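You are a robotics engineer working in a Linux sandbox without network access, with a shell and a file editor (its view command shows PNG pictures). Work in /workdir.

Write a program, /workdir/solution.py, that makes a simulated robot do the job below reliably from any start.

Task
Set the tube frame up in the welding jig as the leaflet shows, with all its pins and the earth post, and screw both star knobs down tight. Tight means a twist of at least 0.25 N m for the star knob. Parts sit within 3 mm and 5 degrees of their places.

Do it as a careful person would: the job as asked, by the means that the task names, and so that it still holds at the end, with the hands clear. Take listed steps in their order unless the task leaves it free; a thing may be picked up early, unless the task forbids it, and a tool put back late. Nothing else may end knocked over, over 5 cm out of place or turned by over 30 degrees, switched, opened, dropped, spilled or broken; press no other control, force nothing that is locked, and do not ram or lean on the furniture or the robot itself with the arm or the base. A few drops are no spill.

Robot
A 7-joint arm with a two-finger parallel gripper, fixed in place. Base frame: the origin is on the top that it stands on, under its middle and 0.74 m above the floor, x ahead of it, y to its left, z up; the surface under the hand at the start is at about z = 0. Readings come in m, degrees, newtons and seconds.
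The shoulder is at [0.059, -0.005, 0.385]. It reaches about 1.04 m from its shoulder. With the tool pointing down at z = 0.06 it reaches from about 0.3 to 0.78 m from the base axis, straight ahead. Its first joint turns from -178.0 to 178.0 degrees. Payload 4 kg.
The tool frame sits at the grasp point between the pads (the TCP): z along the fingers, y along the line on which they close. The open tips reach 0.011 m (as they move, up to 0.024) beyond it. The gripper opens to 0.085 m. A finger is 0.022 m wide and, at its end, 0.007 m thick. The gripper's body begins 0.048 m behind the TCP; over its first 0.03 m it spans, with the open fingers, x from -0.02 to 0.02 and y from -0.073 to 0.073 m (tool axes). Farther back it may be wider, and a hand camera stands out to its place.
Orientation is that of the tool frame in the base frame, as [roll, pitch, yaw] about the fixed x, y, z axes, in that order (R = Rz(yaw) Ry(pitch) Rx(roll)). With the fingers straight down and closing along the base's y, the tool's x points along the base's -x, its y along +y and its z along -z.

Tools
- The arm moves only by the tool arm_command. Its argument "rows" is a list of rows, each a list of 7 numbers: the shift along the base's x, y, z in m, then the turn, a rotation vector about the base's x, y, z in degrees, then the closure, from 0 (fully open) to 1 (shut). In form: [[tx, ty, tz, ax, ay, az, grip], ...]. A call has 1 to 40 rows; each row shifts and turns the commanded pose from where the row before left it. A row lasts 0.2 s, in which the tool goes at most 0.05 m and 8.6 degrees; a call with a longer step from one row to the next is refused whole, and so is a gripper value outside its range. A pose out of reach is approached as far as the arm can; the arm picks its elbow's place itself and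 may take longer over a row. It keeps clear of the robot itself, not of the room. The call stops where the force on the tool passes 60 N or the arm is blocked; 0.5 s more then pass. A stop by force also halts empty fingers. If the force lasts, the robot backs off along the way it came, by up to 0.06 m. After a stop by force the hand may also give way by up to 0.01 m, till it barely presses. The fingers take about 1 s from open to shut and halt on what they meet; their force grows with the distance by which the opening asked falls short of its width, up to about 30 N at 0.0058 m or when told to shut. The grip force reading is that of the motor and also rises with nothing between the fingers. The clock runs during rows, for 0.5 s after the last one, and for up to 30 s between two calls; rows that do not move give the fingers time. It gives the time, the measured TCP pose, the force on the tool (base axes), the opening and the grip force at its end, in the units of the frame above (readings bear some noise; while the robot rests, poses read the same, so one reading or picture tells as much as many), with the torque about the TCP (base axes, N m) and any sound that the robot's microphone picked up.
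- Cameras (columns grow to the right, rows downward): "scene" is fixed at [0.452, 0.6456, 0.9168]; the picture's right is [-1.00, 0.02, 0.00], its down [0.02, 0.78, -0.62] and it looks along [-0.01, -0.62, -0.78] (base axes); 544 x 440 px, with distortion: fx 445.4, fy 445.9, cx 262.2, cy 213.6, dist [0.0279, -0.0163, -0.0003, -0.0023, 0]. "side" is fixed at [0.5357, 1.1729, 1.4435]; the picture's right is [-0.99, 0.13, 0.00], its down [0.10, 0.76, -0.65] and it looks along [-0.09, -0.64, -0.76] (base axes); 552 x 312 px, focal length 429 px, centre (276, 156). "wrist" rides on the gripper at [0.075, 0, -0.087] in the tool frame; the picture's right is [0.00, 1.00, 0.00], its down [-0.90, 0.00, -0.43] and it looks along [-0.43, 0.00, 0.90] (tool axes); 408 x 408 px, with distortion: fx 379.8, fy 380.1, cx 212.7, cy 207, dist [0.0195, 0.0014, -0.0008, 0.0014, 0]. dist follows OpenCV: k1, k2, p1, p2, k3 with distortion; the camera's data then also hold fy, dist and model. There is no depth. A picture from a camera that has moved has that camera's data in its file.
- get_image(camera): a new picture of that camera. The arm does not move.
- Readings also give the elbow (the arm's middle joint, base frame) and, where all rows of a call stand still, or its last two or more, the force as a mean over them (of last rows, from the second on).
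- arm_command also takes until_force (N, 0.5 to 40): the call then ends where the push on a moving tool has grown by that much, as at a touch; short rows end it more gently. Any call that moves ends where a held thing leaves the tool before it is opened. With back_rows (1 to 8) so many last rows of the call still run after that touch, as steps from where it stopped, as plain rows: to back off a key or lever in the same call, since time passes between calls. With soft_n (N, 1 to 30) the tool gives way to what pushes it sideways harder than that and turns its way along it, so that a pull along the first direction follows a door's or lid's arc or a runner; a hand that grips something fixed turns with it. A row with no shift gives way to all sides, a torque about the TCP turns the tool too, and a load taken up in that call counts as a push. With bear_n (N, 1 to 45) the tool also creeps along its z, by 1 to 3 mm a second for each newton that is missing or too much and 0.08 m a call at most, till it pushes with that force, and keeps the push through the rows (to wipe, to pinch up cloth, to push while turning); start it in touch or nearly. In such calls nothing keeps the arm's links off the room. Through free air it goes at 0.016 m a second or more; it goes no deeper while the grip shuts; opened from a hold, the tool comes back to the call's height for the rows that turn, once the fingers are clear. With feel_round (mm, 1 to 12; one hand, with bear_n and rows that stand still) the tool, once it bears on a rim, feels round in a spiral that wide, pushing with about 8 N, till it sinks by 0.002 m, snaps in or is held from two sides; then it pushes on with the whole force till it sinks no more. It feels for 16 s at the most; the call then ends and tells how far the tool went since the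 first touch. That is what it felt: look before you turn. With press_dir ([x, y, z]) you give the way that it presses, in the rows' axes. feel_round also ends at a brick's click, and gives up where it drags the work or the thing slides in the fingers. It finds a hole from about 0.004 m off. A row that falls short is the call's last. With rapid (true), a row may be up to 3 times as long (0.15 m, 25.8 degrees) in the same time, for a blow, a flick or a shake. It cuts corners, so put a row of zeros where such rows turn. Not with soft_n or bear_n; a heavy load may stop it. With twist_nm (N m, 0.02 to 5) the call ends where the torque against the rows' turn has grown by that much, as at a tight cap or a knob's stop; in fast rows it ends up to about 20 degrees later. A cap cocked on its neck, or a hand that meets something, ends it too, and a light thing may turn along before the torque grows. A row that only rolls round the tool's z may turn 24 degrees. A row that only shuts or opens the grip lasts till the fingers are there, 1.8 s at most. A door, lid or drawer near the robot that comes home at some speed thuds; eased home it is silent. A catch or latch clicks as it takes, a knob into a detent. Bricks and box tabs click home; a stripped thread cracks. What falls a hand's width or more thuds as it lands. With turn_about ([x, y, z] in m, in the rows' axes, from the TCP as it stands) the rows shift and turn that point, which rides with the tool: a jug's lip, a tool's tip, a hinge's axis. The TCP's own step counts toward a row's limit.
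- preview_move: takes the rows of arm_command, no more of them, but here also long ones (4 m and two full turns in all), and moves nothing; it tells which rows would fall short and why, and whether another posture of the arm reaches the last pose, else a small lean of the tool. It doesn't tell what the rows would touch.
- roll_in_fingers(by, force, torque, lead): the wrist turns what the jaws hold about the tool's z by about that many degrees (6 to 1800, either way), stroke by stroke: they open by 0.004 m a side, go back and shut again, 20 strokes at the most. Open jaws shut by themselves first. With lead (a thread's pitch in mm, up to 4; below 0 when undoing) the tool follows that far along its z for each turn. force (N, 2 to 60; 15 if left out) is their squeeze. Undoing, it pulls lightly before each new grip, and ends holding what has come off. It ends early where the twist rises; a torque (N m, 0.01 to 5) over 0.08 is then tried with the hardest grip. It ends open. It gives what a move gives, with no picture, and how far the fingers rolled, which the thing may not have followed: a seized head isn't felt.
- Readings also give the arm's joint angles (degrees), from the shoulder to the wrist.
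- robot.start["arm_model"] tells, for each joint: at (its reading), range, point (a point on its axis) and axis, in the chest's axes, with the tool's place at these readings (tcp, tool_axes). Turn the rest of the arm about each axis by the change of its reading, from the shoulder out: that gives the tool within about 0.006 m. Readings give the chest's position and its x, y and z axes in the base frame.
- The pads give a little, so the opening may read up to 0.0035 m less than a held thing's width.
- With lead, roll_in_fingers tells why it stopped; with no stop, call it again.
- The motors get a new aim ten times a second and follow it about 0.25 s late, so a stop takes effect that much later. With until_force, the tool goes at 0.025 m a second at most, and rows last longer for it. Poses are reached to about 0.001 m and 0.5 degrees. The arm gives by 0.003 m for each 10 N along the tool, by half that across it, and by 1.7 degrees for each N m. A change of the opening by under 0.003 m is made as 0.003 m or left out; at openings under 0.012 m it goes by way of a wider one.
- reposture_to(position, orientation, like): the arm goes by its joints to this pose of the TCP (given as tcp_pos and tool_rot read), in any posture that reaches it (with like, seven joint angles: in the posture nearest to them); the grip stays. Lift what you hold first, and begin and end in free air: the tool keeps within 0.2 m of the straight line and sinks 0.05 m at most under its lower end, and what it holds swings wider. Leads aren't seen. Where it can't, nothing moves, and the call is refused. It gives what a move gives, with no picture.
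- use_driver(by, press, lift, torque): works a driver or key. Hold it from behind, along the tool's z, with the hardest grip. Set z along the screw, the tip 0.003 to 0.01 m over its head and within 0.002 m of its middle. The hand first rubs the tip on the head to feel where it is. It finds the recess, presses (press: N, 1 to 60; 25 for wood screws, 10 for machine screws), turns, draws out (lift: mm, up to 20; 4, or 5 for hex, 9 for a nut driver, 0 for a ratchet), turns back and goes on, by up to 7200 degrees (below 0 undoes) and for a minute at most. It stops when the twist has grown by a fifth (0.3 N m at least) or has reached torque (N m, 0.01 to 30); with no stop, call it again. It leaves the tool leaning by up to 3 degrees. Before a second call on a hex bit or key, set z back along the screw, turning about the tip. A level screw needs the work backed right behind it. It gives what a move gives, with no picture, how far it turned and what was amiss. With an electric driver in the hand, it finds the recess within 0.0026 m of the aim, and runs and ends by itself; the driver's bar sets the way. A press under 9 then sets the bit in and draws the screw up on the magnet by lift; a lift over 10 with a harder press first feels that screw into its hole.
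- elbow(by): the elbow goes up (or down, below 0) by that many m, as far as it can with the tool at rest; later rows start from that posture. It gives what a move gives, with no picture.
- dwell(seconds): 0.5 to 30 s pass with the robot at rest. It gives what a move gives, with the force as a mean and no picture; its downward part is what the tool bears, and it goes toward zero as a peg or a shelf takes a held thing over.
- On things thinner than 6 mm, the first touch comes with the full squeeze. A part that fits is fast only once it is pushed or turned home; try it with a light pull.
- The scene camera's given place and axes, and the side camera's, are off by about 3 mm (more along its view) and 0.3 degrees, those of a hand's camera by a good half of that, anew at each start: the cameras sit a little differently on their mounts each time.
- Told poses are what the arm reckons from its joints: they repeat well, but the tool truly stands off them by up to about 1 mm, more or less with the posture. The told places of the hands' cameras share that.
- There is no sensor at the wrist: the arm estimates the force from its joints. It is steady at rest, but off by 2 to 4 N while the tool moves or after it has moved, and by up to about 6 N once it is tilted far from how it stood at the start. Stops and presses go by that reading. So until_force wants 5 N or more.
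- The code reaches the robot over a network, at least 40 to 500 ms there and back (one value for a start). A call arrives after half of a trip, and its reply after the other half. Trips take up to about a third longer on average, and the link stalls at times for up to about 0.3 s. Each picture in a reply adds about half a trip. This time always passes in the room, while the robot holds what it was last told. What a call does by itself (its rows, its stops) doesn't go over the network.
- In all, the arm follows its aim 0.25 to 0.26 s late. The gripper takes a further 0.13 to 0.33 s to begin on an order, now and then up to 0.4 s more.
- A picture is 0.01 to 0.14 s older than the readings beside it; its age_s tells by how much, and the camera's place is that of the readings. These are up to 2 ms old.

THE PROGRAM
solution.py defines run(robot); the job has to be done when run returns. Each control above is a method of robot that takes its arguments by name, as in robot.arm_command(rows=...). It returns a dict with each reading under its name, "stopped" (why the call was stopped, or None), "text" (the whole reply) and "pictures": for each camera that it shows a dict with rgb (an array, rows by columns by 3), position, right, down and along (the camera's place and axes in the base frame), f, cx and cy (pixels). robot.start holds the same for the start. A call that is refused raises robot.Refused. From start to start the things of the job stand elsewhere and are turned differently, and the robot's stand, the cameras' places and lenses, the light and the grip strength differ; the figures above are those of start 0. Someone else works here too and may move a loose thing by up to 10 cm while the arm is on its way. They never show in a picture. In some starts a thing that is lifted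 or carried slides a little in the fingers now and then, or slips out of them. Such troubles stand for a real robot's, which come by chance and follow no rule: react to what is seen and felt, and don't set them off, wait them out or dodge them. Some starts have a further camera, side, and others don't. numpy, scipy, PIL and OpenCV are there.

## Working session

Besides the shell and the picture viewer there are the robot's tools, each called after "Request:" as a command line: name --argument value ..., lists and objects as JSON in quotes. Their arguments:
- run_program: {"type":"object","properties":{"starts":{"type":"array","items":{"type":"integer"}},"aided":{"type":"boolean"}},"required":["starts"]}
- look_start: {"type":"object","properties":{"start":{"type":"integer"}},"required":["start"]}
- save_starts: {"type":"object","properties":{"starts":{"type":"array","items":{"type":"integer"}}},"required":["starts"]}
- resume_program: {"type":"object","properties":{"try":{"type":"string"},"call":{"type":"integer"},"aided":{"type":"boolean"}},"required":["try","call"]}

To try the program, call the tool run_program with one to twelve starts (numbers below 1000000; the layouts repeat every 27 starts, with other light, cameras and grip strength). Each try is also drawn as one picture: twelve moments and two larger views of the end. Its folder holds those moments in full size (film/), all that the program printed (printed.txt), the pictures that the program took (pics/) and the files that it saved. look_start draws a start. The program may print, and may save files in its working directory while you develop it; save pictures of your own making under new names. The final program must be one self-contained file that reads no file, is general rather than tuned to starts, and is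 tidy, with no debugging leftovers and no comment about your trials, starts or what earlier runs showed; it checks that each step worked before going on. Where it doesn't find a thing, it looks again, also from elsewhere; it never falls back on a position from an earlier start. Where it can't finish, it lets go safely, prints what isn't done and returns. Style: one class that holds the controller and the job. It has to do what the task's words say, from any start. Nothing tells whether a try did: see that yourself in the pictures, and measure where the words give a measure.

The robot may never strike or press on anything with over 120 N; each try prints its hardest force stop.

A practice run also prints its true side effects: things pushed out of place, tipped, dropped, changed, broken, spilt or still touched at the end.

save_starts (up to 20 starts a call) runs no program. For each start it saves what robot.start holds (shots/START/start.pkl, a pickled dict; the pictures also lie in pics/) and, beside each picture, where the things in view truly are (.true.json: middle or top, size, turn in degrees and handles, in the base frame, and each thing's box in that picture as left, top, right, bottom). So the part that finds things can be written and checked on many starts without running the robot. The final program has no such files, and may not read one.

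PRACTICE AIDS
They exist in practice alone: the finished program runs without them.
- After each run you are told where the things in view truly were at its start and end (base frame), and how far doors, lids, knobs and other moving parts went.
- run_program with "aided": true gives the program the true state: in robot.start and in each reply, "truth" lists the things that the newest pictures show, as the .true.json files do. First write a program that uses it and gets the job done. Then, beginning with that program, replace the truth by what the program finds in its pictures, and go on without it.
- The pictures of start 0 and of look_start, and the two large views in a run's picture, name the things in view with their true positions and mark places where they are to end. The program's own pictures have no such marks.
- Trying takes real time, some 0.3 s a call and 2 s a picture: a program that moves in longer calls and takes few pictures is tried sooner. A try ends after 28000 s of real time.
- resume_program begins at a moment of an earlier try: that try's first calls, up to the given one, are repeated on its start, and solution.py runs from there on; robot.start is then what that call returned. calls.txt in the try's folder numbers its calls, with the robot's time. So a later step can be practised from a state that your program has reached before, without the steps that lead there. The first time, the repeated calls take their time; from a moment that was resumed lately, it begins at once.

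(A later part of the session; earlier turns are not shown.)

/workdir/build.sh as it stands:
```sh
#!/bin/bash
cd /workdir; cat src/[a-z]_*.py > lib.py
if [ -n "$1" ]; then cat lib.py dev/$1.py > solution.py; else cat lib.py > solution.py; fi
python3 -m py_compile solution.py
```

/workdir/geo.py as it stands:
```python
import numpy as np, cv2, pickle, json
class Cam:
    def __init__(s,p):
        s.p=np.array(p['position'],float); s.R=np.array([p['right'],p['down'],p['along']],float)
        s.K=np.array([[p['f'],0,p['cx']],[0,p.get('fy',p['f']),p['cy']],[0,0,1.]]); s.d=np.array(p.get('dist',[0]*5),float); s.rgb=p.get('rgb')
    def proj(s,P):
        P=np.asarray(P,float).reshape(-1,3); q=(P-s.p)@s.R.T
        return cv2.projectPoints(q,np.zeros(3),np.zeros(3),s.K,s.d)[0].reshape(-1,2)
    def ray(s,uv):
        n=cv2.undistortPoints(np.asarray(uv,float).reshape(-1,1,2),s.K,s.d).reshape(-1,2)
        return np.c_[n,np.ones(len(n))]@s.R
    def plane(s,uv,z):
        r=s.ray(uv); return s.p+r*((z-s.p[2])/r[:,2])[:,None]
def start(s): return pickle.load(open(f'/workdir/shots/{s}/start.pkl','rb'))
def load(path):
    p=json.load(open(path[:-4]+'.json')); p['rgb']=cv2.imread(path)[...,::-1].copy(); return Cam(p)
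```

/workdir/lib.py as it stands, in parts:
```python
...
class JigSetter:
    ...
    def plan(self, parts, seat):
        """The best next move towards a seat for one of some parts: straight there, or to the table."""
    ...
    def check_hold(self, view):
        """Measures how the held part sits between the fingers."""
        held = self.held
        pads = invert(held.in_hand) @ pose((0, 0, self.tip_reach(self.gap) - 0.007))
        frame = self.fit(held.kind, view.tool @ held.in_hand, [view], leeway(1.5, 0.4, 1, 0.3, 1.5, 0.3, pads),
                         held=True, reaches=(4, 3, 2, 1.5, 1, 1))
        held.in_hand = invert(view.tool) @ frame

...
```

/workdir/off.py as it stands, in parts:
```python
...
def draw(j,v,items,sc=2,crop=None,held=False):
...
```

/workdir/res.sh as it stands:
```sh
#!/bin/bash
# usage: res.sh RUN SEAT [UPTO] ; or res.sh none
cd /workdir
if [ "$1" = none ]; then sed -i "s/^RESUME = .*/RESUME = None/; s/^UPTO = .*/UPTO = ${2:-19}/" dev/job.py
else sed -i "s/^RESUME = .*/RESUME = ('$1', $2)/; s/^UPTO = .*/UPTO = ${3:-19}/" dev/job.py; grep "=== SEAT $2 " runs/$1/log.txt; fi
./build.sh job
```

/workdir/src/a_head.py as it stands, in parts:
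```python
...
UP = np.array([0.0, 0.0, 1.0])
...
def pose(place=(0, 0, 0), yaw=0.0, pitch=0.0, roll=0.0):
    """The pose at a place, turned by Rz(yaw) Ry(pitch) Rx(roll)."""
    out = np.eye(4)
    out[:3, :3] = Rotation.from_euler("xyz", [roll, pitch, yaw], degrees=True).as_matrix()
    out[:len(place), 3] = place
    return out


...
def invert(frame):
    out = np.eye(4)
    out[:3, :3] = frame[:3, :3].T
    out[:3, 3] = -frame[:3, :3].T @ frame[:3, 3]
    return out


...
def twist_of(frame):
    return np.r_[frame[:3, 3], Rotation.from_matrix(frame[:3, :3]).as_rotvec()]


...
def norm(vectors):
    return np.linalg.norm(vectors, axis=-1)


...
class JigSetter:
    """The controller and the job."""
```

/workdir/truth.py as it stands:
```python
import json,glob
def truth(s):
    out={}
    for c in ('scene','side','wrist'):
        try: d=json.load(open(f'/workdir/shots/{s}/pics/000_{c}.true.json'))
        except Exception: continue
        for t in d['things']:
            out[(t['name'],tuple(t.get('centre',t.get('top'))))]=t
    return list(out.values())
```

```bash
cd /workdir && cat src/g_plan.py src/h_handle.py src/z_job.py dev/job.py off.py
```

```text
    # ------------------------------------------------------------------ planning

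    def base_of(self, thing):
        """The level frame under the middle of a resting thing."""
        return thing.pose @ invert(self.resting(thing.kind, thing.attitude))

    @staticmethod
    def likewise(kind, attitude):
        """The turns about the vertical after which a resting part is the same to the fingers."""
        if kind in MITRED or attitude == "lying":
            return [0]
        if kind == "knob":
            return np.arange(LOBES) * 360 / LOBES + 90
        return range(0, 360, 15 if kind in PROFILES else 180)

    def grips(self, kind, attitude):
        """Ways to grip a resting part, the liked ones first: cost, width, tool pose over its base."""
        width, places, lows = GRIPS[kind, attitude]
        tip, found = self.tip_reach(width * MM), []
        tilts = (0, 5, -5, 10, -10, 17, -17, 24, -24, 31, -31, 38, -38, 45, -45, 52, -52, 59)
        own = self.solids(kind, self.resting(kind, attitude))
        body = self.hand_balls(width * MM + 0.008)
        body = body[body[:, 3] > 0]
        for (rank, place), (depth, low), yaw, tilt in itertools.product(
                enumerate(places), enumerate(lows), (0, 180), tilts):
            corner = -np.clip(tilt / 5, -9, 9) * MM
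            rise = (0.011 - abs(corner)) * math.sin(math.radians(abs(tilt)))
            tool = pose((place * MM, 0, low * MM + rise), yaw, -tilt, 180) @ pose((-corner, 0, -tip))
            end_unseen = kind in ("short", "cross") and place * tool[0, 0] <= 0
            cost = 0.25 * ((rank + 1) // 2) + 0.8 * depth + (tilt / 22) ** 2 + end_unseen
            cost += 0.3 * (tilt != 0) + 0.01 * max(-tilt, 0)
            if kind == "knob":
                cost += abs(tilt)
            if abs(tilt) < 20 or self.clearance(tool, body, own, False)[0] > 0:
                found.append((cost, width * MM, tool))
        return sorted(found, key=lambda grip: grip[0])

    def strain(self, tool):
        """How awkward the arm is at a tool pose and when it hovers over it."""
        key = tool.round(3).tobytes()
        if key not in self.ease:
            costs = [self.easiest(shifted(tool, UP * rise))[1] for rise in (0, HOVER)]
            self.ease[key] = max(cost[0] if len(cost) else np.inf for cost in costs)
        return self.ease[key]

    def way_in(self, tools, costs, width, margins, solids, bound):
        """The cheapest of some tool poses that the hand can come down to: cost, index, opening."""
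        tools, costs = np.array(tools), np.array(costs, float)
        lifted = tools + pose(UP * HOVER) - np.eye(4)
        options = np.nonzero(self.in_reach(tools) & self.in_reach(lifted) & (costs < bound))[0]
        if len(options):
            options = options[self.clearance(tools[options], self.hand_balls(width), []) > 0.001]
        best = None
        for index in options:
            if costs[index] >= bound:
                continue
            cost = costs[index] + self.strain(tools[index]) / 2
            path = [shifted(tools[index], UP * rise * MM) for rise in (0, 7, 15, 25, 40, 60, 85)]
            for rank, margin in enumerate(margins):
                if cost + 0.3 * rank ** 1.5 < bound:
                    room = self.clearance(path, self.hand_balls(width + 2 * margin * MM), solids, False).min()
                    total = cost + 0.3 * rank ** 1.5 + 300 * max(0, 0.006 - room)
                    if room > 0.0005 and total < bound:
                        best, bound = (total, index, width + 2 * margin * MM), total
        return best

    def way_out(self, thing, tool, width, solids):
        """Tool poses that take a gripped part up from where it rests, round any overhang."""
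        load = self.load_balls(thing.kind, invert(tool) @ thing.pose)
        balls = np.vstack([self.hand_balls(width), load])
        outward = bearing(thing.pose[:3, 3] - self.shoulder)
        slides = [(rise, heading(outward + side) * length) for length in (0.03, 0.06, 0.09, 0.12)
                  for rise in (0.032, 0.004) for side in (0, 30, -30, 60, -60, 90, -90)]
        for rise, slide in [(HOVER / 2, 0 * UP)] + slides:
            corners = [UP * 0.003, UP * rise, UP * rise + slide, UP * HOVER + slide]
            path = [shifted(tool, shift) for a, b in itertools.pairwise(corners) for shift in np.linspace(a, b, 7)]
            room = self.clearance(path, balls, solids, False)
            if room.min() >= min(room[0] - 0.0005, 0.005) and self.in_reach(path).all():
                return [shifted(tool, shift) for shift in corners[1 if slide.any() else 3:]]
        return None

    def plan_move(self, thing, goals, bound=np.inf):
        """The cheapest way to bring a part to one of some goals, given as cost and pose, or None."""
        solids = self.obstacles([thing])
        bare = self.obstacles([thing] + [other for other in self.things if thing.racked and other.kind == "rack"], False)
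        rest, best = self.resting(thing.kind, thing.attitude), None
        bases = [self.base_of(thing) @ pose(yaw=turn) for turn in self.likewise(thing.kind, thing.attitude)]
        for cost, width, grip in self.grips(thing.kind, thing.attitude):
            if cost >= bound:
                break
            pick = self.way_in([base @ grip for base in bases], [cost] * len(bases), width,
                               (9, 6, 4, 2.5), solids, bound)
            if pick is None:
                continue
            in_hand = invert(grip) @ rest
            place = self.way_in([goal @ invert(in_hand) for _, goal in goals],
                                [pick[0] + extra for extra, _ in goals], width, (4, 2.5), solids, bound)
            if place is None:
                continue
            tool = bases[pick[1]] @ grip
            lift = self.way_out(thing, tool, width, bare)
            if lift is not None:
                bound = place[0]
                best = Record(cost=bound, thing=thing, tool=tool, width=width, opening=pick[2], lift=lift,
                              in_hand=in_hand, goal=goals[place[1]][1], release=place[2], seat=None)
        return best

    def plan_seating(self, thing, seat, bound=np.inf):
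        """A way to bring a part straight to its seat. A pin may be let go a little above it."""
        seated = self.jig.pose @ seat.pose
        turns = range(0, 360, 15) if thing.kind in PROFILES else self.likewise(thing.kind, "upright")
        drops = (0, 3, 6, 9) if thing.kind in ("pin", "post") else (0,)
        if thing.attitude == "inverted" or (thing.kind, thing.attitude) == ("knob", "lying"):
            return None
        goals = [(0.4 * drop, shifted(seated @ pose(yaw=turn), UP * drop * MM)) for drop in drops for turn in turns]
        plan = self.plan_move(thing, goals, bound)
        if plan is not None:
            plan.seat = seat
        return plan

    def free_spots(self, thing, attitude):
        """The part as it might rest at clear, handy spots of the table, the best first."""
        cells = self.grid(self.jig.pose, (-0.9, -0.7), (0.9, 0.7), 0.03, self.level).reshape(-1, 3)
        reach = norm((cells - self.shoulder)[:, :2])
        cells = cells[self.on_table(cells, 0.07) & (reach > 0.3) & (reach < 0.66)]
        solids, skin = self.obstacles([thing]), self.skin(thing.kind)
        rest = self.resting(thing.kind, attitude)
        found = []
        for turn in (0, 45, -45, 90, -90, 180) if attitude == "lying" or thing.kind in BLOCKS else (0,):
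            frames = np.array([pose(cell, bearing(cell - self.shoulder) + 180 + turn) @ rest for cell in cells])
            balls = np.vstack([np.c_[skin[::3], np.zeros(len(skin[::3]))], (*skin.mean(0), 0.05)])
            room = np.min([self.clearance(frames + pose(UP * rise) - np.eye(4), balls, solids, False)
                           for rise in (0, 0.06)], 0)
            costs = 40 * (0.05 - room) + 3 * norm(cells - thing.pose[:3, 3]) + abs(turn) / 200
            found += [(cost, frame) for cost, frame in zip(costs[room > 0], frames[room > 0])]
        spots = []
        for _, frame in sorted(found, key=lambda entry: entry[0]):
            if sum(norm(frame[:3, 3] - spot.pose[:3, 3]) < 0.09 for spot in spots) < 2 and len(spots) < 14:
                spots.append(Record(**{**vars(thing), "attitude": attitude, "pose": frame, "racked": False}))
        return spots

    def plan_shift(self, thing, attitude, seat, depth):
        """A way to set a part down on the table so that it can be taken on from there."""
        for spot in self.free_spots(thing, attitude):
            turns = range(0, 360, 15) if thing.kind in PROFILES and attitude != "lying" else (0,)
            plan = self.plan_move(thing, [(0, spot.pose @ pose(yaw=turn)) for turn in turns])
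            if plan is None:
                continue
            known = self.things
            self.things = [spot if other is thing else other for other in known]
            onward = self.plan_seating(spot, seat) or self.plan_turning(spot, seat, depth - 1)
            self.things = known
            if onward is not None:
                plan.spot, plan.cost = spot, plan.cost + onward.cost + 2
                return plan
        return None

    def plan_turning(self, thing, seat, depth=2):
        """A way to bring a part a quarter turn nearer to upright."""
        if thing.attitude == "upright" or depth < 1:
            return None
        return self.plan_shift(thing, "upright" if thing.attitude == "lying" else "lying", seat, depth)

    def plan(self, parts, seat):
        """The best next move towards a seat for one of some parts: straight there, or to the table."""
        best = None
        for part in sorted(parts, key=lambda part: norm(part.pose[:3, 3] - self.jig.pose[:3, 3])):
            if best is None or best.cost > 1.5:
                best = self.plan_seating(part, seat, best.cost - 0.2 if best else 12) or best
        for part in parts:
            if best is None or best.cost > 4:
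                other = self.plan_turning(part, seat) or self.plan_shift(part, part.attitude, seat, 3)
                if other is not None and (best is None or other.cost < best.cost):
                    best = other
        return best

    # ------------------------------------------------------------------ handling parts

    def loose(self, kind):
        return [thing for thing in self.things if thing.kind == kind and thing.seat is None]

    def fetch(self, seat):
        """Picks up a part for a seat, after a last look from just above it. Returns the plan for it."""
        plan = self.plan(self.loose(seat.kind), seat)
        for _ in range(5):
            if plan is None:
                raise Setback("found no way to grip it")
            thing = plan.thing
            self.set_gap(plan.opening)
            self.travel(shifted(plan.tool, UP * HOVER))
            before, attitude = thing.pose, thing.attitude
            if not self.relocate(thing, self.snap(), 0.03):
                raise Setback("it is no longer where it was")
            thing.doubt = 0.0005
            if thing.kind in PROFILES and attitude != "lying":
                turn = bearing(before[:, 0]) - bearing(thing.pose[:, 0])
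                turn -= wrap(turn * LOBES) / LOBES if thing.kind == "knob" else 0
                thing.pose = pose(thing.pose[:3, 3], turn) @ pose(-thing.pose[:3, 3]) @ thing.pose
            change = thing.pose @ invert(before)
            moved = norm(carry(thing.pose, self.skin(thing.kind)) - carry(before, self.skin(thing.kind))).max()
            if thing.attitude == attitude and (moved < 0.004 or thing.kind == "knob" and moved < 0.009):
                plan.tool, plan.lift = change @ plan.tool, [change @ tool for tool in plan.lift]
                self.pick(plan)
                return plan
            plan = self.plan([thing], seat)
        raise Setback("it does not stay put")

    def pick(self, plan):
        """Comes down on a part from above it, grips it and lifts it."""
        self.line(shifted(plan.tool, UP * 0.06))
        if not self.feel_to(plan.tool):
            raise Setback("the fingers met something on the way down")
        in_hand = invert(self.tool) @ plan.thing.pose
        self.set_gap(0)
        self.things = [thing for thing in self.things if thing is not plan.thing]
        self.held = Record(kind=plan.thing.kind, in_hand=self.centred(in_hand, plan.in_hand), width=plan.width)
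        self.check_grip()
        for tool in plan.lift:
            self.line(tool, 0.015)
        self.check_grip()

    @staticmethod
    def centred(in_hand, planned):
        """A part's pose in the hand once the pads have squared and centred it."""
        off = twist_of(in_hand @ invert(planned))
        return twisted(off * (1, 0, 1, 0, 1, 0)) @ planned

    def check_grip(self):
        if not -0.0045 < self.gap - self.held.width < 0.002:
            raise Setback("it is not between the fingers")

    def check_hold(self, view):
        """Measures how the held part sits between the fingers."""
        held = self.held
        pads = invert(held.in_hand) @ pose((0, 0, self.tip_reach(self.gap) - 0.007))
        frame = self.fit(held.kind, view.tool @ held.in_hand, [view], leeway(1.5, 0.4, 1, 0.3, 1.5, 0.3, pads),
                         held=True, reaches=(4, 3, 2, 1.5, 1, 1))
        held.in_hand = invert(view.tool) @ frame

    def jig_in(self, view):
        """The jig's pose as one close view shows it, which takes out the arm's own errors there."""
        before = [thing for thing in self.things if thing.seat is not None]
        solids = [solid - (0, 0, 0, 0.002) for thing in before for solid in self.solids(thing.kind, thing.pose)]
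        if self.held:
            solids += [solid - (0, 0, 0, 0.002) for solid in self.solids(self.held.kind, view.tool @ self.held.in_hand)]
        arm = leeway(0.7, 0.7, 0.7, 0.05, 0.05, 0.15, invert(self.jig.pose) @ view.tool)
        return self.fit("jig", self.jig.pose, [view], arm, solids)

    def put(self, plan):
        """Carries the held part to its goal and lets go of it there."""
        self.travel(shifted(plan.goal @ invert(self.held.in_hand), UP * HOVER))
        self.check_grip()
        self.line(shifted(plan.goal @ invert(self.held.in_hand), UP * PEEK))
        view = self.snap()
        self.check_hold(view)
        goal = plan.goal if plan.seat is None else self.jig_in(view) @ invert(self.jig.pose) @ plan.goal
        tool = goal @ invert(self.held.in_hand)
        for rise in (PEEK - 0.008, PEEK - 0.012):
            self.line(shifted(tool, UP * rise))
        self.feel_to(shifted(tool, -UP * 0.001))
        short = self.tool[2, 3] - tool[2, 3]
        thing = plan.thing
        if plan.seat is not None and thing.kind == "knob":
            self.screw()
        elif short > 0.003:
            raise Setback(f"it stopped {short / MM:.0f} mm short of its place")
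        self.set_gap(plan.release)
        self.held = None
        if plan.seat is None:
            thing.pose, thing.attitude = plan.goal, plan.spot.attitude
        else:
            thing.pose, thing.attitude = self.jig.pose @ plan.seat.pose, "upright"
        thing.seat, thing.racked, thing.doubt = plan.seat, False, 0.0
        self.things.append(thing)
        self.line(shifted(self.tool, UP * HOVER))

    def screw(self):
        for _ in range(4):
            self.note(self.robot.roll_in_fingers(by=1800, force=25, torque=0.4, lead=PITCH / MM))
            if self.reading["stopped"]:
                break

    def inspect(self, thing, seat):
        view = self.snap()
    # ------------------------------------------------------------------ the job

    def __init__(self, robot):
        self.robot = robot
        self.note(robot.start)
        self.closure = self.level = 0.0
        self.things, self.ease = [], {}
        self.dice = np.random.default_rng(0)
        self.held = self.table = self.jig = self.told_mount = None
        self.mount_error = np.eye(4)
        self.learn_arm()
        self.calibrated = False
        self.first_view = self.make_view(robot.start["pictures"]["wrist"], True)
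        self.told_mount = invert(self.home_tool) @ self.first_view.told

    @staticmethod
    def seats():
        """The parts' places in the jig, in the order of the leaflet."""
        def seat(kind, x, y, z=0.0, yaw=0):
            return Record(kind=kind, pose=pose((x, y, z), yaw), part=None)

        tube, bar = BLOCKS["long"][2], BLOCKS["bar"][2]
        return ([seat("pin", *hole, -SHANK) for hole in np.vstack([OUTER_PINS, INNER_PINS])]
                + [seat("long", 0, 0.075, yaw=0), seat("long", 0, -0.075, yaw=180),
                   seat("short", 0.125, 0, yaw=-90), seat("short", -0.125, 0, yaw=90),
                   seat("cross", 0.075, 0, yaw=90), seat("cross", -0.075, 0, yaw=90)]
                + [seat("bar", *stud, tube, 90) for stud in STUDS]
                + [seat("knob", *stud, tube + bar) for stud in STUDS]
                + [seat("post", *EARTH_HOLE, -SHANK)])

    def install(self, seat):
        """Brings a part to its seat, with as many moves and fresh starts as that takes."""
        for _ in range(8):
            try:
                plan = self.fetch(seat)
                self.put(plan)
                if plan.seat is not None:
                    self.inspect(plan.thing, seat)
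                    return
            except Setback as setback:
                print(f"{seat.kind}: {setback}")
                raise
        raise Setback(f"the {seat.kind} did not get to its place")


import pickle, time, traceback, glob
RESUME = ('010_start24', 0)
UPTO = 19
np.set_printoptions(precision=2, suppress=True, linewidth=220)
LOG = open('log.txt', 'w')
def log(*a): print(*a, file=LOG, flush=True)
def tw(T): t = twist_of(T); return np.r_[t[:3] * 1000, np.degrees(t[3:])]
class Spy:
    def __init__(s, r): s.r = r; s.start = r.start; s.Refused = r.Refused; s.n = 0
    def __getattr__(s, name):
        def call(**k):
            try: o = getattr(s.r, name)(**k)
            except s.r.Refused as e: log('   REFUSED', name, str(e)[:150], k.get('like')); raise
            s.n += 1
            if name == 'get_image': log(' #%d image' % s.n); return o
            a = {x: y for x, y in k.items() if x not in ('rows', 'position', 'orientation', 'like')}
            if 'rows' in k: r = np.array(k['rows']); a['d'] = np.r_[r[:, :3].sum(0) * 1000, r[:, 3:6].sum(0), r[-1, 6]].round(2).tolist()
            log(' #%d t%.0f' % (s.n, o['time_s']), name[:7], a, '->', np.array(o['tcp_pos']) * 1000, np.array(o['tool_rot']), 'F', np.array(o['ft_force']), 'gap %.1f' % (o['finger_gap'] * 1000),
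                ('q %s' % np.round(o['joint angles']).astype(int)) if name[0] == 'r' else '', 'STOP ' + o['stopped'] if o['stopped'] else '',
                '\n      ' + o['text'][:700].replace('\n', ' | ') if name in ('roll_in_fingers',) or 'feel_round' in k or 'twist_nm' in k else '')
            return o
        return call
def wrapm(name, after):
    f = getattr(JigSetter, name, None)
    if f is None: return
    def g(self, *a, **k):
        pre = self.held.in_hand if self.held else None; t = time.process_time()
        r = f(self, *a, **k); after(self, a, r, pre, time.process_time() - t); return r
    setattr(JigSetter, name, g)
def tilt(T): return round(math.degrees(math.asin(np.clip(T[2, 0], -1, 1))))
def keep(self, a, v, pre, t):
    w = Record(**{**vars(v), 'rgb': v.rgb.astype(np.uint8), 'held': Record(**vars(self.held)) if self.held else None, 'things': pickle.loads(pickle.dumps(self.things))})
    pickle.dump(w, open('view%03d.pkl' % self.robot.n, 'wb'))
wrapm('snap', keep)
wrapm('plan', lambda s, a, p, pre, t: log('PLAN %.1fs' % t, None if p is None else (p.thing.kind, p.thing.attitude, p.thing.pose[:3, 3] * 1000, 'seat' if p.seat else 'spot', 'cost %.1f' % p.cost, 'tilt', tilt(p.tool), tilt(p.goal @ invert(p.in_hand)), 'open %.0f' % (p.opening * 1000), 'hand', p.in_hand[:3, 3] * 1000, len(p.lift))))
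wrapm('relocate', lambda s, a, r, pre, t: log('RELOC %.1fs' % t, r, a[0].kind, a[0].attitude, a[0].pose[:3, 3] * 1000, 'yaw %.1f score %.2f' % (bearing(a[0].pose[:, 0]), a[0].score)))
wrapm('check_hold', lambda s, a, r, pre, t: log('HOLD', tw(pose((0, 0, -0.017)) @ s.held.in_hand @ invert(pre) @ pose((0, 0, 0.017))), 'like %.2f' % s.likeness(s.held.kind, a[0].tool @ s.held.in_hand, [a[0]], held=True)[0]))
wrapm('jig_in', lambda s, a, r, pre, t: log('JIG', tw(invert(a[0].tool) @ r @ invert(s.jig.pose) @ a[0].tool)))


def run(robot):
    t0 = time.time(); spy = Spy(robot)
    if RESUME:
        j = JigSetter.__new__(JigSetter); state, seats, first, spy.n = pickle.load(open('/workdir/runs/%s/ck%02d.pkl' % RESUME, 'rb'))
        vars(j).update(state); j.robot = spy; j.jig.seat = None
    else:
        j = JigSetter(spy); j.survey(); seats = j.seats(); first = 0
        log('SURVEY', [(t.kind, t.attitude[0], (t.pose[:2, 3] * 1000).round().tolist()) for t in j.things[1:]])
    try:
        for i, seat in list(enumerate(seats))[first:UPTO]:
            pickle.dump(({k: v for k, v in vars(j).items() if k != 'robot'}, seats, i, spy.n), open('ck%02d.pkl' % i, 'wb'))
            log('=== SEAT', i, seat.kind, seat.pose[:3, 3] * 1000, 'call', spy.n)
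            j.install(seat)
        i += 1
        pickle.dump(({k: v for k, v in vars(j).items() if k != 'robot'}, seats, i, spy.n), open('ck%02d.pkl' % i, 'wb'))
    except Exception:
        log(traceback.format_exc()); print('FAILED at seat', i, traceback.format_exc().splitlines()[-1])
    print('real', round(time.time() - t0), 'calls', spy.n)
import importlib, numpy as np, cv2, pickle, json, glob
from lib import *
import lib
from geo import start
from truth import truth
np.set_printoptions(precision=4,suppress=True,linewidth=200)
class Fake:
    class Refused(Exception): pass
    def __init__(s,k): s.start=start(k)
def setter(k): return JigSetter(Fake(k))
J=json.load(open('/workdir/jigs.json'))
def staged(s):
    j=setter(s); x,y,t=J[str(s)]; jig=pose((x,y,0.04),t)
    j.jig=Record(kind='jig',pose=jig,doubt=0.); j.things=[j.jig]
    j.table=j.box((-0.64,-0.415,-1),(0.64,0.455,2),jig)
    j.reading=dict(j.reading)
    def repose(tool,q): j.reading['joint angles']=q; j.aim=j.tool=tool; j.hops+=1; return True
    j.repose=repose; j.hops=0
    return j
def surveyed(path,cal=True):
    import re
    k=int(re.search(r'start(\d+)',path).group(1))%27
    j=setter(k); d=pickle.load(open(f'/workdir/runs/{path}/survey.pkl','rb'))
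    j.told_mount=d['mount']; j.jig=Record(kind='jig',pose=d['jig'],doubt=0.); j.things=[j.jig]; j.table=d['table']
    for v in d['views']+d['fixed']:
        v.rgb=v.rgb.astype(np.float32); v.slopes=v.classes=None; v.open=j.finger_mask(v)
    if cal: j.calibrate(d['views']); j.learn_wood(d['views'])
    return j,d['views'],d['fixed'],k
def draw(j,v,items,sc=2,crop=None,held=False):
    im=cv2.resize(v.rgb[...,::-1].astype(np.uint8),None,fx=sc,fy=sc,interpolation=cv2.INTER_CUBIC)
    for kind,f in items:
        p,_=j.shown_edges(v,kind,f,(),held)
        for u in j.project(v,carry(f,p)):
            cv2.circle(im,tuple(np.round((u*sc+(sc-1)/2)*4).astype(int)),2,(0,255,0),-1,cv2.LINE_AA,2)
    if crop is not None:
        u=j.project(v,np.array(crop[0])); r=int(crop[1]*sc)
        im=cv2.getRectSubPix(im,(2*r,2*r),(float(np.clip(u[0]*sc,0,im.shape[1]-1)),float(np.clip(u[1]*sc,0,im.shape[0]-1))))
    return im
def pic(j,path,gap=0.0852):
    p=json.load(open(path[:-4]+'.json')); p['rgb']=cv2.imread(path)[...,::-1].copy(); j.gap=gap
    return j.make_view(p,'wrist' in path)
def stocked(path):
    j,V,F,k=surveyed(path,False); d=pickle.load(open(f'/workdir/runs/{path}/survey.pkl','rb'))
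    j.things=d['things']; j.jig=j.things[0]; j.mount_error=d['error']; j.wood=d['wood']; j.calibrated=True; j.level=j.jig.pose[2,3]-JIG_SIZE[2]
    j.reading=dict(j.reading); j.hops=0
    def repose(tool,q): j.reading['joint angles']=q; j.aim=j.tool=tool; j.hops+=1; return True
    j.repose=repose
    return j,V,F,k
```

```bash
cd /workdir && ls runs && ls runs/010_start24 | head -30 && tail -25 runs/010_start24/log.txt | cut -c1-260
```

```text
003_start25
004_start0
005_start0
006_start0
007_start0
007_start17
007_start5
007_start6
008_start0
008_start12
008_start17
008_start24
008_start25
008_start8
009_start1
009_start12
009_start13
009_start14
009_start17
009_start23
009_start24
009_start25
009_start3
009_start5
009_start6
009_start7
010_start24
010_start3
calls.txt
ck00.pkl
film
film.png
log.txt
pics
printed.txt
solution.py
view003.pkl
view005.pkl
view007.pkl
view009.pkl
view011.pkl
view013.pkl
view015.pkl
view017.pkl
view019.pkl
view024.pkl
view029.pkl
view031.pkl
view033.pkl
view036.pkl
view044.pkl
 #38 t110 arm_com {'until_force': 8, 'd': [-0.08, 0.4, -59.95, -0.0, 0.26, -0.05, 0.51]} -> [245.5 351.3  47.2] [179.7  31.   90. ] F [0.3 0.  0.3] gap 42.2   
 #39 t112 arm_com {'d': [0.0, 0.0, 0.0, 0.0, 0.0, 0.0, 1.0]} -> [245.8 351.2  47.5] [-179.9   31.    90.2] F [0.3 0.8 0.2] gap 23.9   
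 #40 t114 arm_com {'d': [-0.58, 0.6, 84.65, 0.0, -0.09, -0.05, 1.0]} -> [244.8 351.9 131.7] [-179.9   31.    90.2] F [ 0.3 -0.2 -2.9] gap 23.9   
 #41 t116 repostu {} -> [267.6 362.5 220.7] [-179.8   -0.1   60.6] F [ 0.2 -0.5 -3. ] gap 23.9 q [ 51  29 -13 107   8  44  -7]  
 #42 t118 repostu {} -> [186.7  60.9 154. ] [-179.8   31.6   30.3] F [ 0.3  1.5 -0.5] gap 23.9 q [ 27  36  -1 134   3  42   0]  
 #43 t119 arm_com {'d': [0.48, 0.28, -42.9, -0.05, -0.26, -0.09, 1.0]} -> [187.9  61.9 110.8] [179.6  31.3  30. ] F [ 0.   0.8 -0.3] gap 23.9   
 #44 image
HOLD [-0.95 -0.51  0.29  0.06  1.14  0.03] like 0.26
Traceback (most recent call last):
  File "solution.py", line 1510, in run
    j.install(seat)
    ~~~~~~~~~^^^^^^
  File "solution.py", line 1448, in install
    self.put(plan)
    ~~~~~~~~^^^^^^
  File "solution.py", line 1384, in put
    goal = plan.goal if plan.seat is None else self.jig_in(view) @ invert(self.jig.pose) @ plan.goal
                                               ~~~~~~~~~~~^^^^^^
  File "solution.py", line 1485, in g
    r = f(self, *a, **k); after(self, a, r, pre, time.process_time() - t); return r
  File "solution.py", line 1370, in jig_in
    before = [thing for thing in self.things if thing.seat is not None]
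                                                ^^^^^^^^^^
AttributeError: 'types.SimpleNamespace' object has no attribute 'seat'
```

View /workdir/start0/pics/000_scene.png

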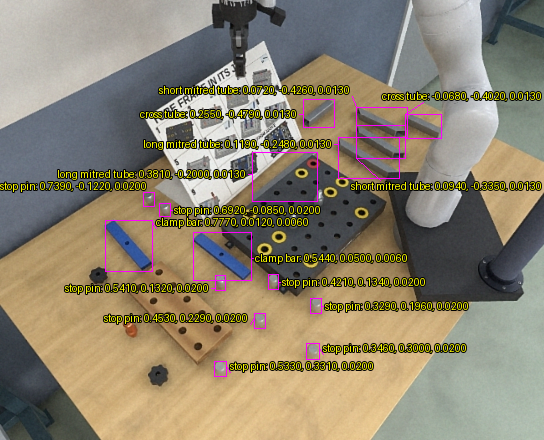

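```bash
cd /workdir && cat >> off.py <<'EOF'
def loadview(run,n):
    v=pickle.load(open(f'/workdir/runs/{run}/view{n:03d}.pkl','rb')); v.rgb=v.rgb.astype(np.float32); v.slopes=v.classes=None; return v
def loadck(run,n):
    import re
    j=JigSetter.__new__(JigSetter); st,seats,i,c=pickle.load(open(f'/workdir/runs/{run}/ck{n:02d}.pkl','rb')); vars(j).update(st); j.jig.seat=None
    return j,seats
def tw(T): t = twist_of(T); return np.r_[t[:3] * 1000, np.degrees(t[3:])]
EOF
cat > t12.py <<'EOF'
from off import *
j,_=loadck('010_start24',0); v=loadview('010_start24',44); j.held=v.held; j.gap=v.gap
f0=v.tool@v.held.in_hand
a=draw(j,v,[('pin',f0)],5,(f0[:3,3]+UP*0.02,70),True)
j.check_hold(v); f=v.tool@j.held.in_hand
b=draw(j,v,[('pin',f)],5,(f0[:3,3]+UP*0.02,70),True)
c=cv2.resize(v.rgb[...,::-1].astype(np.uint8),(700,700))
cv2.imwrite('v/a.png',np.hstack([c,a,b]))
EOF
python3 t12.py; ./res.sh none 8
```

```text
(no output)
```

View /workdir/v/a.png

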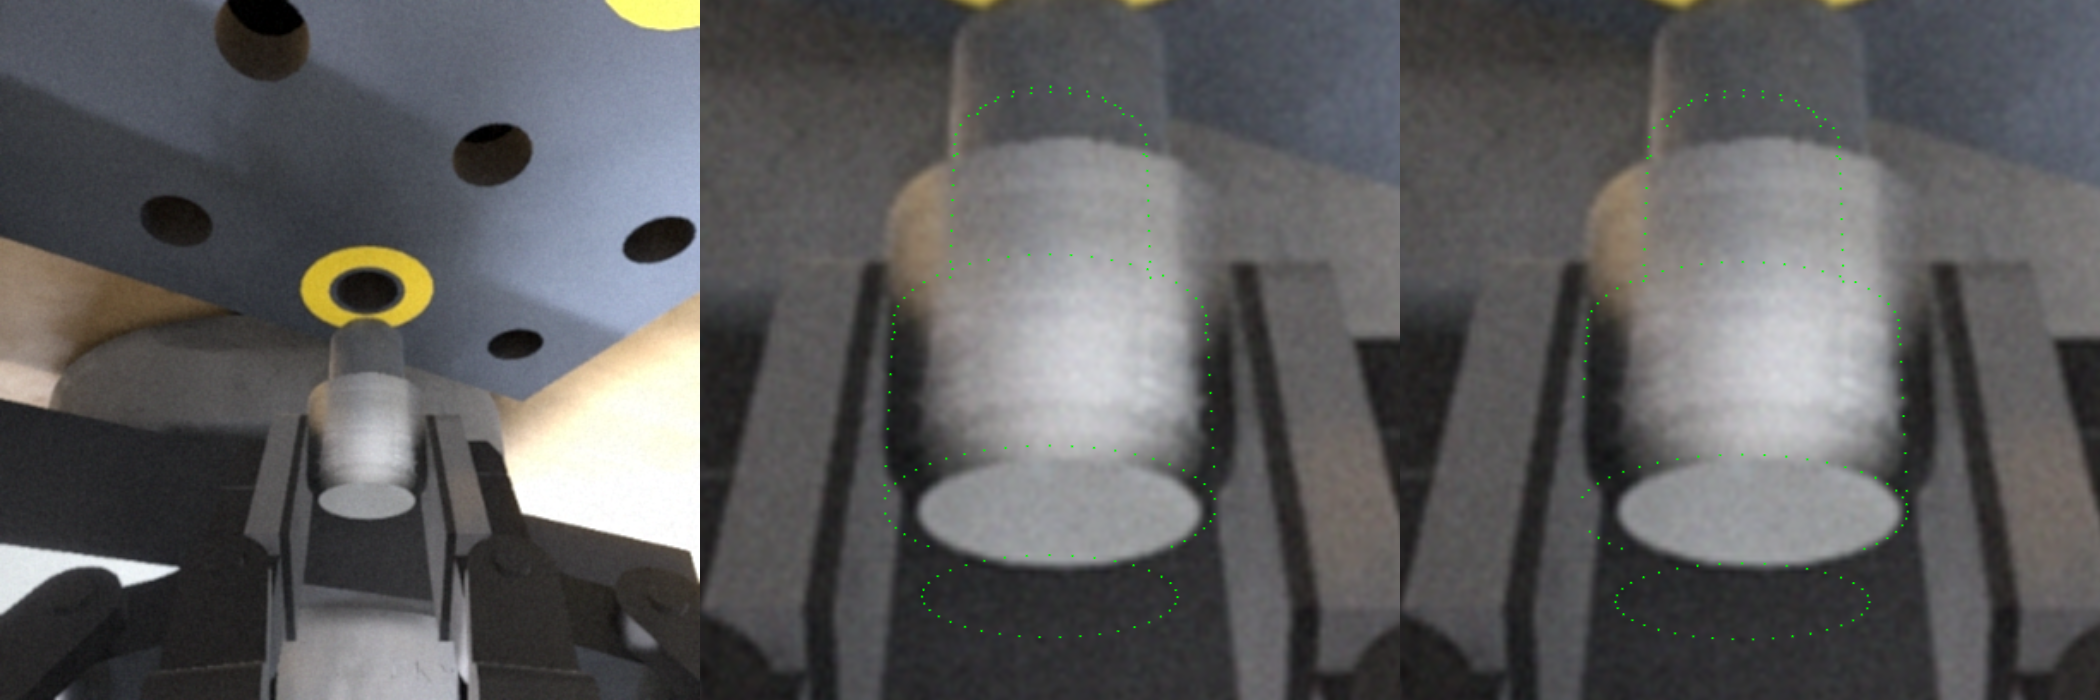

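```bash
cd /workdir && grep -A12 "=== SEAT 0" runs/010_start24/log.txt | cut -c1-230; grep -A22 "=== SEAT 0" runs/010_start3/log.txt | cut -c1-230 | grep -v Trace; cat > t12.py <<'EOF'
from off import *
import sys
ims=[]
for run in ('010_start24','010_start3'):
    j,_=loadck(run,0)
    ns=sorted(int(p[-7:-4]) for p in glob.glob(f'runs/{run}/view*.pkl'))[-2:]
    v=loadview(run,ns[0]); j.gap=v.gap
    pins=[t for t in v.things if t.kind=='pin']; t=min(pins,key=lambda t:norm(t.pose[:2,3]-v.tool[:2,3]))
    ims.append(draw(j,v,[('pin',t.pose)],5,(t.pose[:3,3]+UP*0.02,50)))
    v=loadview(run,ns[1]); j.held=v.held; j.gap=v.gap
    f0=v.tool@v.held.in_hand
    ims.append(draw(j,v,[('pin',f0)],3.5715,(f0[:3,3]+UP*0.02,70),True)[:500,:500])
    print(tw(v.held.in_hand))
cv2.imwrite('v/a.png',np.hstack(ims))
EOF
python3 t12.py
```

```text
=== SEAT 0 pin [ 100. -100.  -18.] call 33
PLAN 7.4s ('pin', 'upright', array([245.13, 344.87,   0.57]), 'seat', 'cost 3.8', 'tilt', -31, -31, 'open 42', 'hand', array([17.77, -0.  , 43.67]), 1)
 #34 t99 arm_com {'d': [0.0, 0.0, 0.0, 0.0, 0.0, 0.0, 0.51]} -> [312.3 136.1 186. ] [-179.8    1.3  -74. ] F [ 1.3 -0.4 -0.8] gap 42.2   
 #35 t106 repostu {} -> [244.9 352.8 132.2] [-179.8   31.1   90.3] F [ 0.9  0.  -0.5] gap 42.6 q [70 54  0 85 10 71 14]  
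 #36 image
RELOC 0.1s True pin upright [245.24 344.54   0.57] yaw -89.9 score 1.29
 #37 t107 arm_com {'d': [0.32, -1.0, -25.05, 0.1, -0.17, -0.09, 0.51]} -> [245.3 351.4 107.1] [179.7  31.   90. ] F [0.6 0.1 0.7] gap 42.2   
 #38 t110 arm_com {'until_force': 8, 'd': [-0.08, 0.4, -59.95, -0.0, 0.26, -0.05, 0.51]} -> [245.5 351.3  47.2] [179.7  31.   90. ] F [0.3 0.  0.3] gap 42.2   
 #39 t112 arm_com {'d': [0.0, 0.0, 0.0, 0.0, 0.0, 0.0, 1.0]} -> [245.8 351.2  47.5] [-179.9   31.    90.2] F [0.3 0.8 0.2] gap 23.9   
 #40 t114 arm_com {'d': [-0.58, 0.6, 84.65, 0.0, -0.09, -0.05, 1.0]} -> [244.8 351.9 131.7] [-179.9   31.    90.2] F [ 0.3 -0.2 -2.9] gap 23.9   
 #41 t116 repostu {} -> [267.6 362.5 220.7] [-179.8   -0.1   60.6] F [ 0.2 -0.5 -3. ] gap 23.9 q [ 51  29 -13 107   8  44  -7]  
 #42 t118 repostu {} -> [186.7  60.9 154. ] [-179.8   31.6   30.3] F [ 0.3  1.5 -0.5] gap 23.9 q [ 27  36  -1 134   3  42   0]  
 #43 t119 arm_com {'d': [0.48, 0.28, -42.9, -0.05, -0.26, -0.09, 1.0]} -> [187.9  61.9 110.8] [179.6  31.3  30. ] F [ 0.   0.8 -0.3] gap 23.9   
=== SEAT 0 pin [ 100. -100.  -18.] call 26
PLAN 4.1s ('pin', 'upright', array([367.58, 163.89,  -0.1 ]), 'seat', 'cost 2.1', 'tilt', -17, -17, 'open 42', 'hand', array([ 9.9 , -0.  , 45.66]), 1)
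 #27 t85 arm_com {'d': [0.0, 0.0, 0.0, 0.0, 0.0, 0.0, 0.51]} -> [ 383.4 -129.4  185.8] [-179.9    1.5 -125.2] F [ 1.3  0.3 -1.4] gap 42.1   
 #28 t90 repostu {} -> [371.4 166.  131.4] [179.9  16.9  30.1] F [ 1.2 -1.1 -1.6] gap 42.4 q [ 28  42   0 107   1  48   1]  
 #29 image
RELOC 0.3s True pin upright [367.39 164.21  -0.1 ] yaw -0.0 score 1.34
 #30 t92 arm_com {'d': [-0.64, 0.16, -24.94, 0.03, 0.13, -0.11, 0.51]} -> [370.8 165.2 106.4] [179.9  17.   30. ] F [1.1 0.5 0.8] gap 42.1   
 #31 t95 arm_com {'until_force': 8, 'd': [-0.04, 0.96, -59.94, 0.08, 0.05, -0.01, 0.51]} -> [370.9 166.4  46.1] [179.9  16.9  30. ] F [1.  0.3 0.3] gap 42.1   
 #32 t97 arm_com {'d': [0.0, 0.0, 0.0, 0.0, 0.0, 0.0, 1.0]} -> [370.6 166.7  46.1] [-179.8   17.2   30.1] F [ 1.8  0.7 -0.6] gap 24.0   
 #33 t99 arm_com {'d': [0.16, -0.54, 85.36, -0.07, -0.27, -0.03, 1.0]} -> [370.6 165.9 131.5] [179.9  16.7  30. ] F [ 1.1  1.6 -2.5] gap 24.0   
 #34 t102 repostu {} -> [237.7 -91.5 153.1] [180.   17.  -29.9] F [ 1.5  1.6 -1.3] gap 24.0 q [-28  29   1 135  -1  33   0]  
 #35 t103 arm_com {'d': [-0.72, 0.84, -42.99, -0.08, -0.14, -0.09, 1.0]} -> [236.8 -90.2 110.2] [-179.8   16.7  -29.8] F [-0.5  0.2  0. ] gap 24.0   
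 #36 image
HOLD [ 1.23  0.19  0.12 -0.02  0.11 -0.01] like 0.21
  File "solution.py", line 1510, in run
    j.install(seat)
    ~~~~~~~~~^^^^^^
  File "solution.py", line 1448, in install
    self.put(plan)
    ~~~~~~~~^^^^^^
  File "solution.py", line 1384, in put
    goal = plan.goal if plan.seat is None else self.jig_in(view) @ invert(self.jig.pose) @ plan.goal
[   6.0917   -0.       50.7989 -173.2829   -0.       48.7138]
[   2.1257   -0.       47.6355 -178.0591   -0.       26.3622]
```

View /workdir/v/a.png

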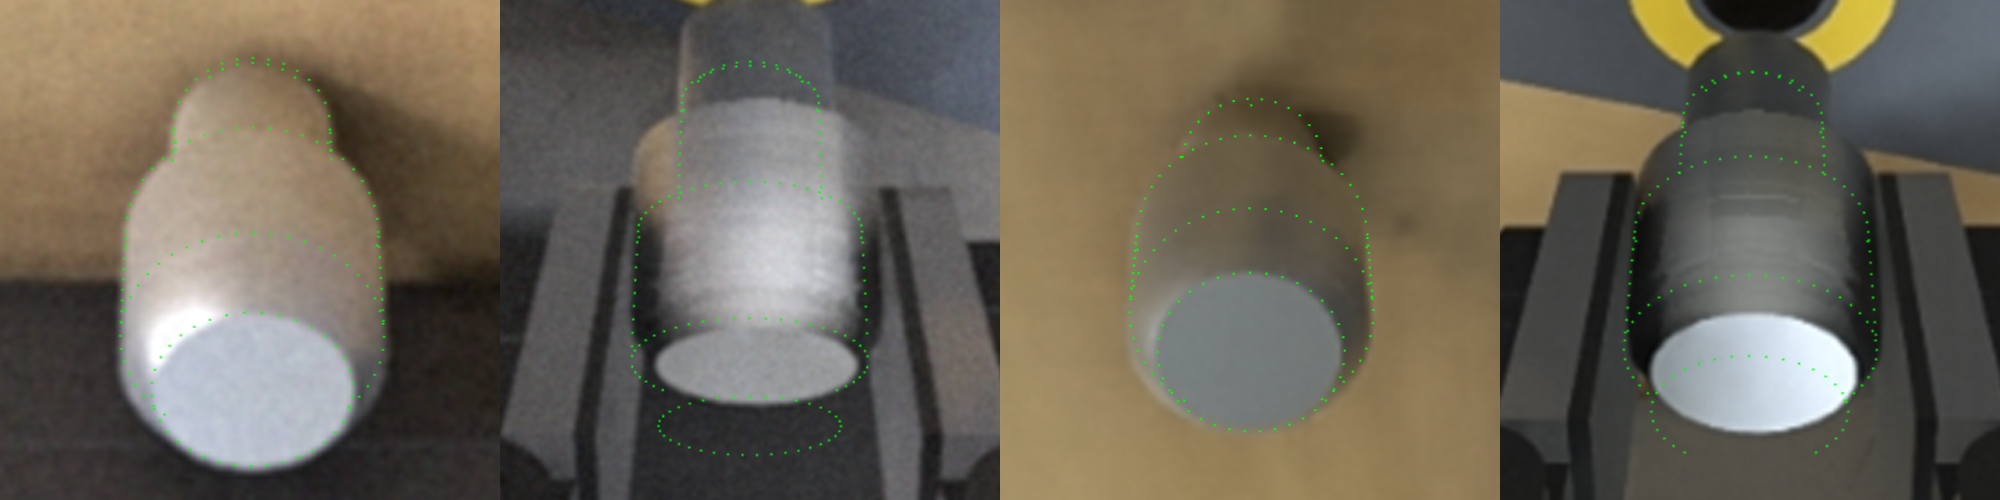

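```bash
cd /workdir && python3 - <<'EOF'
import re
p='src/h_handle.py'; s=open(p).read()
s=s.replace("in_hand = invert(self.tool) @ plan.thing.pose","in_hand = invert(self.tool) @ plan.tool @ plan.in_hand")
open(p,'w').write(s)
EOF
./res.sh none 8
```

```text
(no output)
```

Request:
run_program --starts '[24,3]'

```text
start 24: the program ran to its end; ended at 125 s after 47 calls; force stops 0; side effects: jig pin7 is still touched; picture: runs/011_start24/film.png
truly, at the start (base frame, m): short mitred tube middle [0.2, -0.229, 0.013], turned -10.0 degrees; long mitred tube middle [0.314, -0.099, 0.013], turned 1.0 degrees; cross tube middle [0.373, -0.284, 0.013], turned 0.0 degrees; clamp bar middle [0.416, 0.301, 0.006], turned -76.0 degrees; short mitred tube middle [0.2, -0.302, 0.013], turned 8.0 degrees; long mitred tube middle [0.287, -0.167, 0.013], turned -1.0 degrees; cross tube middle [0.549, -0.254, 0.013], turned -122.0 degrees; clamp bar middle [0.387, 0.437, 0.006], turned -168.0 degrees; stop pin middle [0.175, 0.689, 0.02], turned -89.0 degrees; stop pin middle [0.604, 0.513, 0.02], turned 154.0 degrees; stop pin middle [0.592, 0.388, 0.02], turned 168.0 degrees; stop pin middle [0.314, 0.615, 0.02], turned 42.0 degrees; stop pin middle [0.486, 0.528, 0.02], turned -42.0 degrees; stop pin middle [0.517, 0.341, 0.02], turned -60.0 degrees; stop pin middle [0.167, 0.45, 0.02], turned 175.0 degrees; stop pin middle [0.247, 0.344, 0.02], turned -135.0 degrees
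truly, at the end (base frame, m): short mitred tube middle [0.2, -0.229, 0.013], turned -10.0 degrees; long mitred tube middle [0.314, -0.099, 0.013], turned 1.0 degrees; cross tube middle [0.373, -0.284, 0.013], turned 0.0 degrees; clamp bar middle [0.416, 0.301, 0.006], turned -76.0 degrees; short mitred tube middle [0.2, -0.302, 0.013], turned 8.0 degrees; long mitred tube middle [0.287, -0.167, 0.013], turned -1.0 degrees; cross tube middle [0.549, -0.254, 0.013], turned -122.0 degrees; clamp bar middle [0.387, 0.437, 0.006], turned -168.0 degrees; stop pin middle [0.175, 0.689, 0.02], turned -89.0 degrees; stop pin middle [0.604, 0.513, 0.02], turned 154.0 degrees; stop pin middle [0.592, 0.388, 0.02], turned 168.0 degrees; stop pin middle [0.314, 0.615, 0.02], turned 42.0 degrees; stop pin middle [0.486, 0.528, 0.02], turned -42.0 degrees; stop pin middle [0.517, 0.341, 0.02], turned -60.0 degrees; stop pin middle [0.167, 0.45, 0.02], turned 175.0 degrees; stop pin middle [0.169, 0.051, 0.057], turned 165.0 degrees
pin: it stopped 16 mm short of its place
FAILED at seat 0 <run_path>.Setback: it stopped 16 mm short of its place
real 165 calls 47

start 3: the program ran to its end; ended at 162 s after 73 calls; force stops 0; side effects: jig pin2 is still touched; picture: runs/011_start3/film.png
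truly, at the start (base frame, m): short mitred tube middle [0.109, -0.35, 0.013], turned -35.0 degrees; long mitred tube middle [0.214, -0.27, 0.013], turned -42.0 degrees; cross tube middle [0.167, -0.519, 0.013], turned -154.0 degrees; clamp bar middle [0.553, 0.057, 0.006], turned -49.0 degrees; short mitred tube middle [0.034, -0.464, 0.013], turned -163.0 degrees; long mitred tube middle [0.212, -0.358, 0.013], turned -42.0 degrees; cross tube middle [0.224, -0.599, 0.013], turned 73.0 degrees; clamp bar middle [0.639, 0.079, 0.006], turned -41.0 degrees; stop pin middle [0.655, -0.029, 0.02], turned -61.0 degrees; stop pin middle [0.37, 0.231, 0.02], turned 147.0 degrees; stop pin middle [0.512, 0.172, 0.02], turned -174.0 degrees; stop pin middle [0.845, 0.011, 0.02], turned -123.0 degrees; stop pin middle [0.804, 0.047, 0.02], turned -72.0 degrees; stop pin middle [0.575, 0.362, 0.02], turned 8.0 degrees; stop pin middle [0.754, 0.194, 0.02], turned -180.0 degrees; stop pin middle [0.367, 0.164, 0.02], turned -18.0 degrees
truly, at the end (base frame, m): short mitred tube middle [0.109, -0.35, 0.013], turned -35.0 degrees; long mitred tube middle [0.214, -0.27, 0.013], turned -42.0 degrees; cross tube middle [0.167, -0.519, 0.013], turned -154.0 degrees; clamp bar middle [0.553, 0.057, 0.006], turned -49.0 degrees; short mitred tube middle [0.034, -0.464, 0.013], turned -163.0 degrees; long mitred tube middle [0.212, -0.358, 0.013], turned -42.0 degrees; cross tube middle [0.224, -0.599, 0.013], turned 73.0 degrees; clamp bar middle [0.639, 0.079, 0.006], turned -41.0 degrees; stop pin middle [0.368, 0.057, 0.042], turned -46.0 degrees; stop pin middle [0.37, 0.231, 0.02], turned 147.0 degrees; stop pin middle [0.369, -0.226, 0.058], turned 141.0 degrees; stop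 pin middle [0.845, 0.011, 0.02], turned -123.0 degrees; stop pin middle [0.804, 0.047, 0.02], turned -72.0 degrees; stop pin middle [0.575, 0.362, 0.02], turned 8.0 degrees; stop pin middle [0.754, 0.194, 0.02], turned -180.0 degrees; stop pin middle [0.227, -0.085, 0.042], turned -82.0 degrees
pin: it stopped 16 mm short of its place
FAILED at seat 2 <run_path>.Setback: it stopped 16 mm short of its place
real 207 calls 73
```

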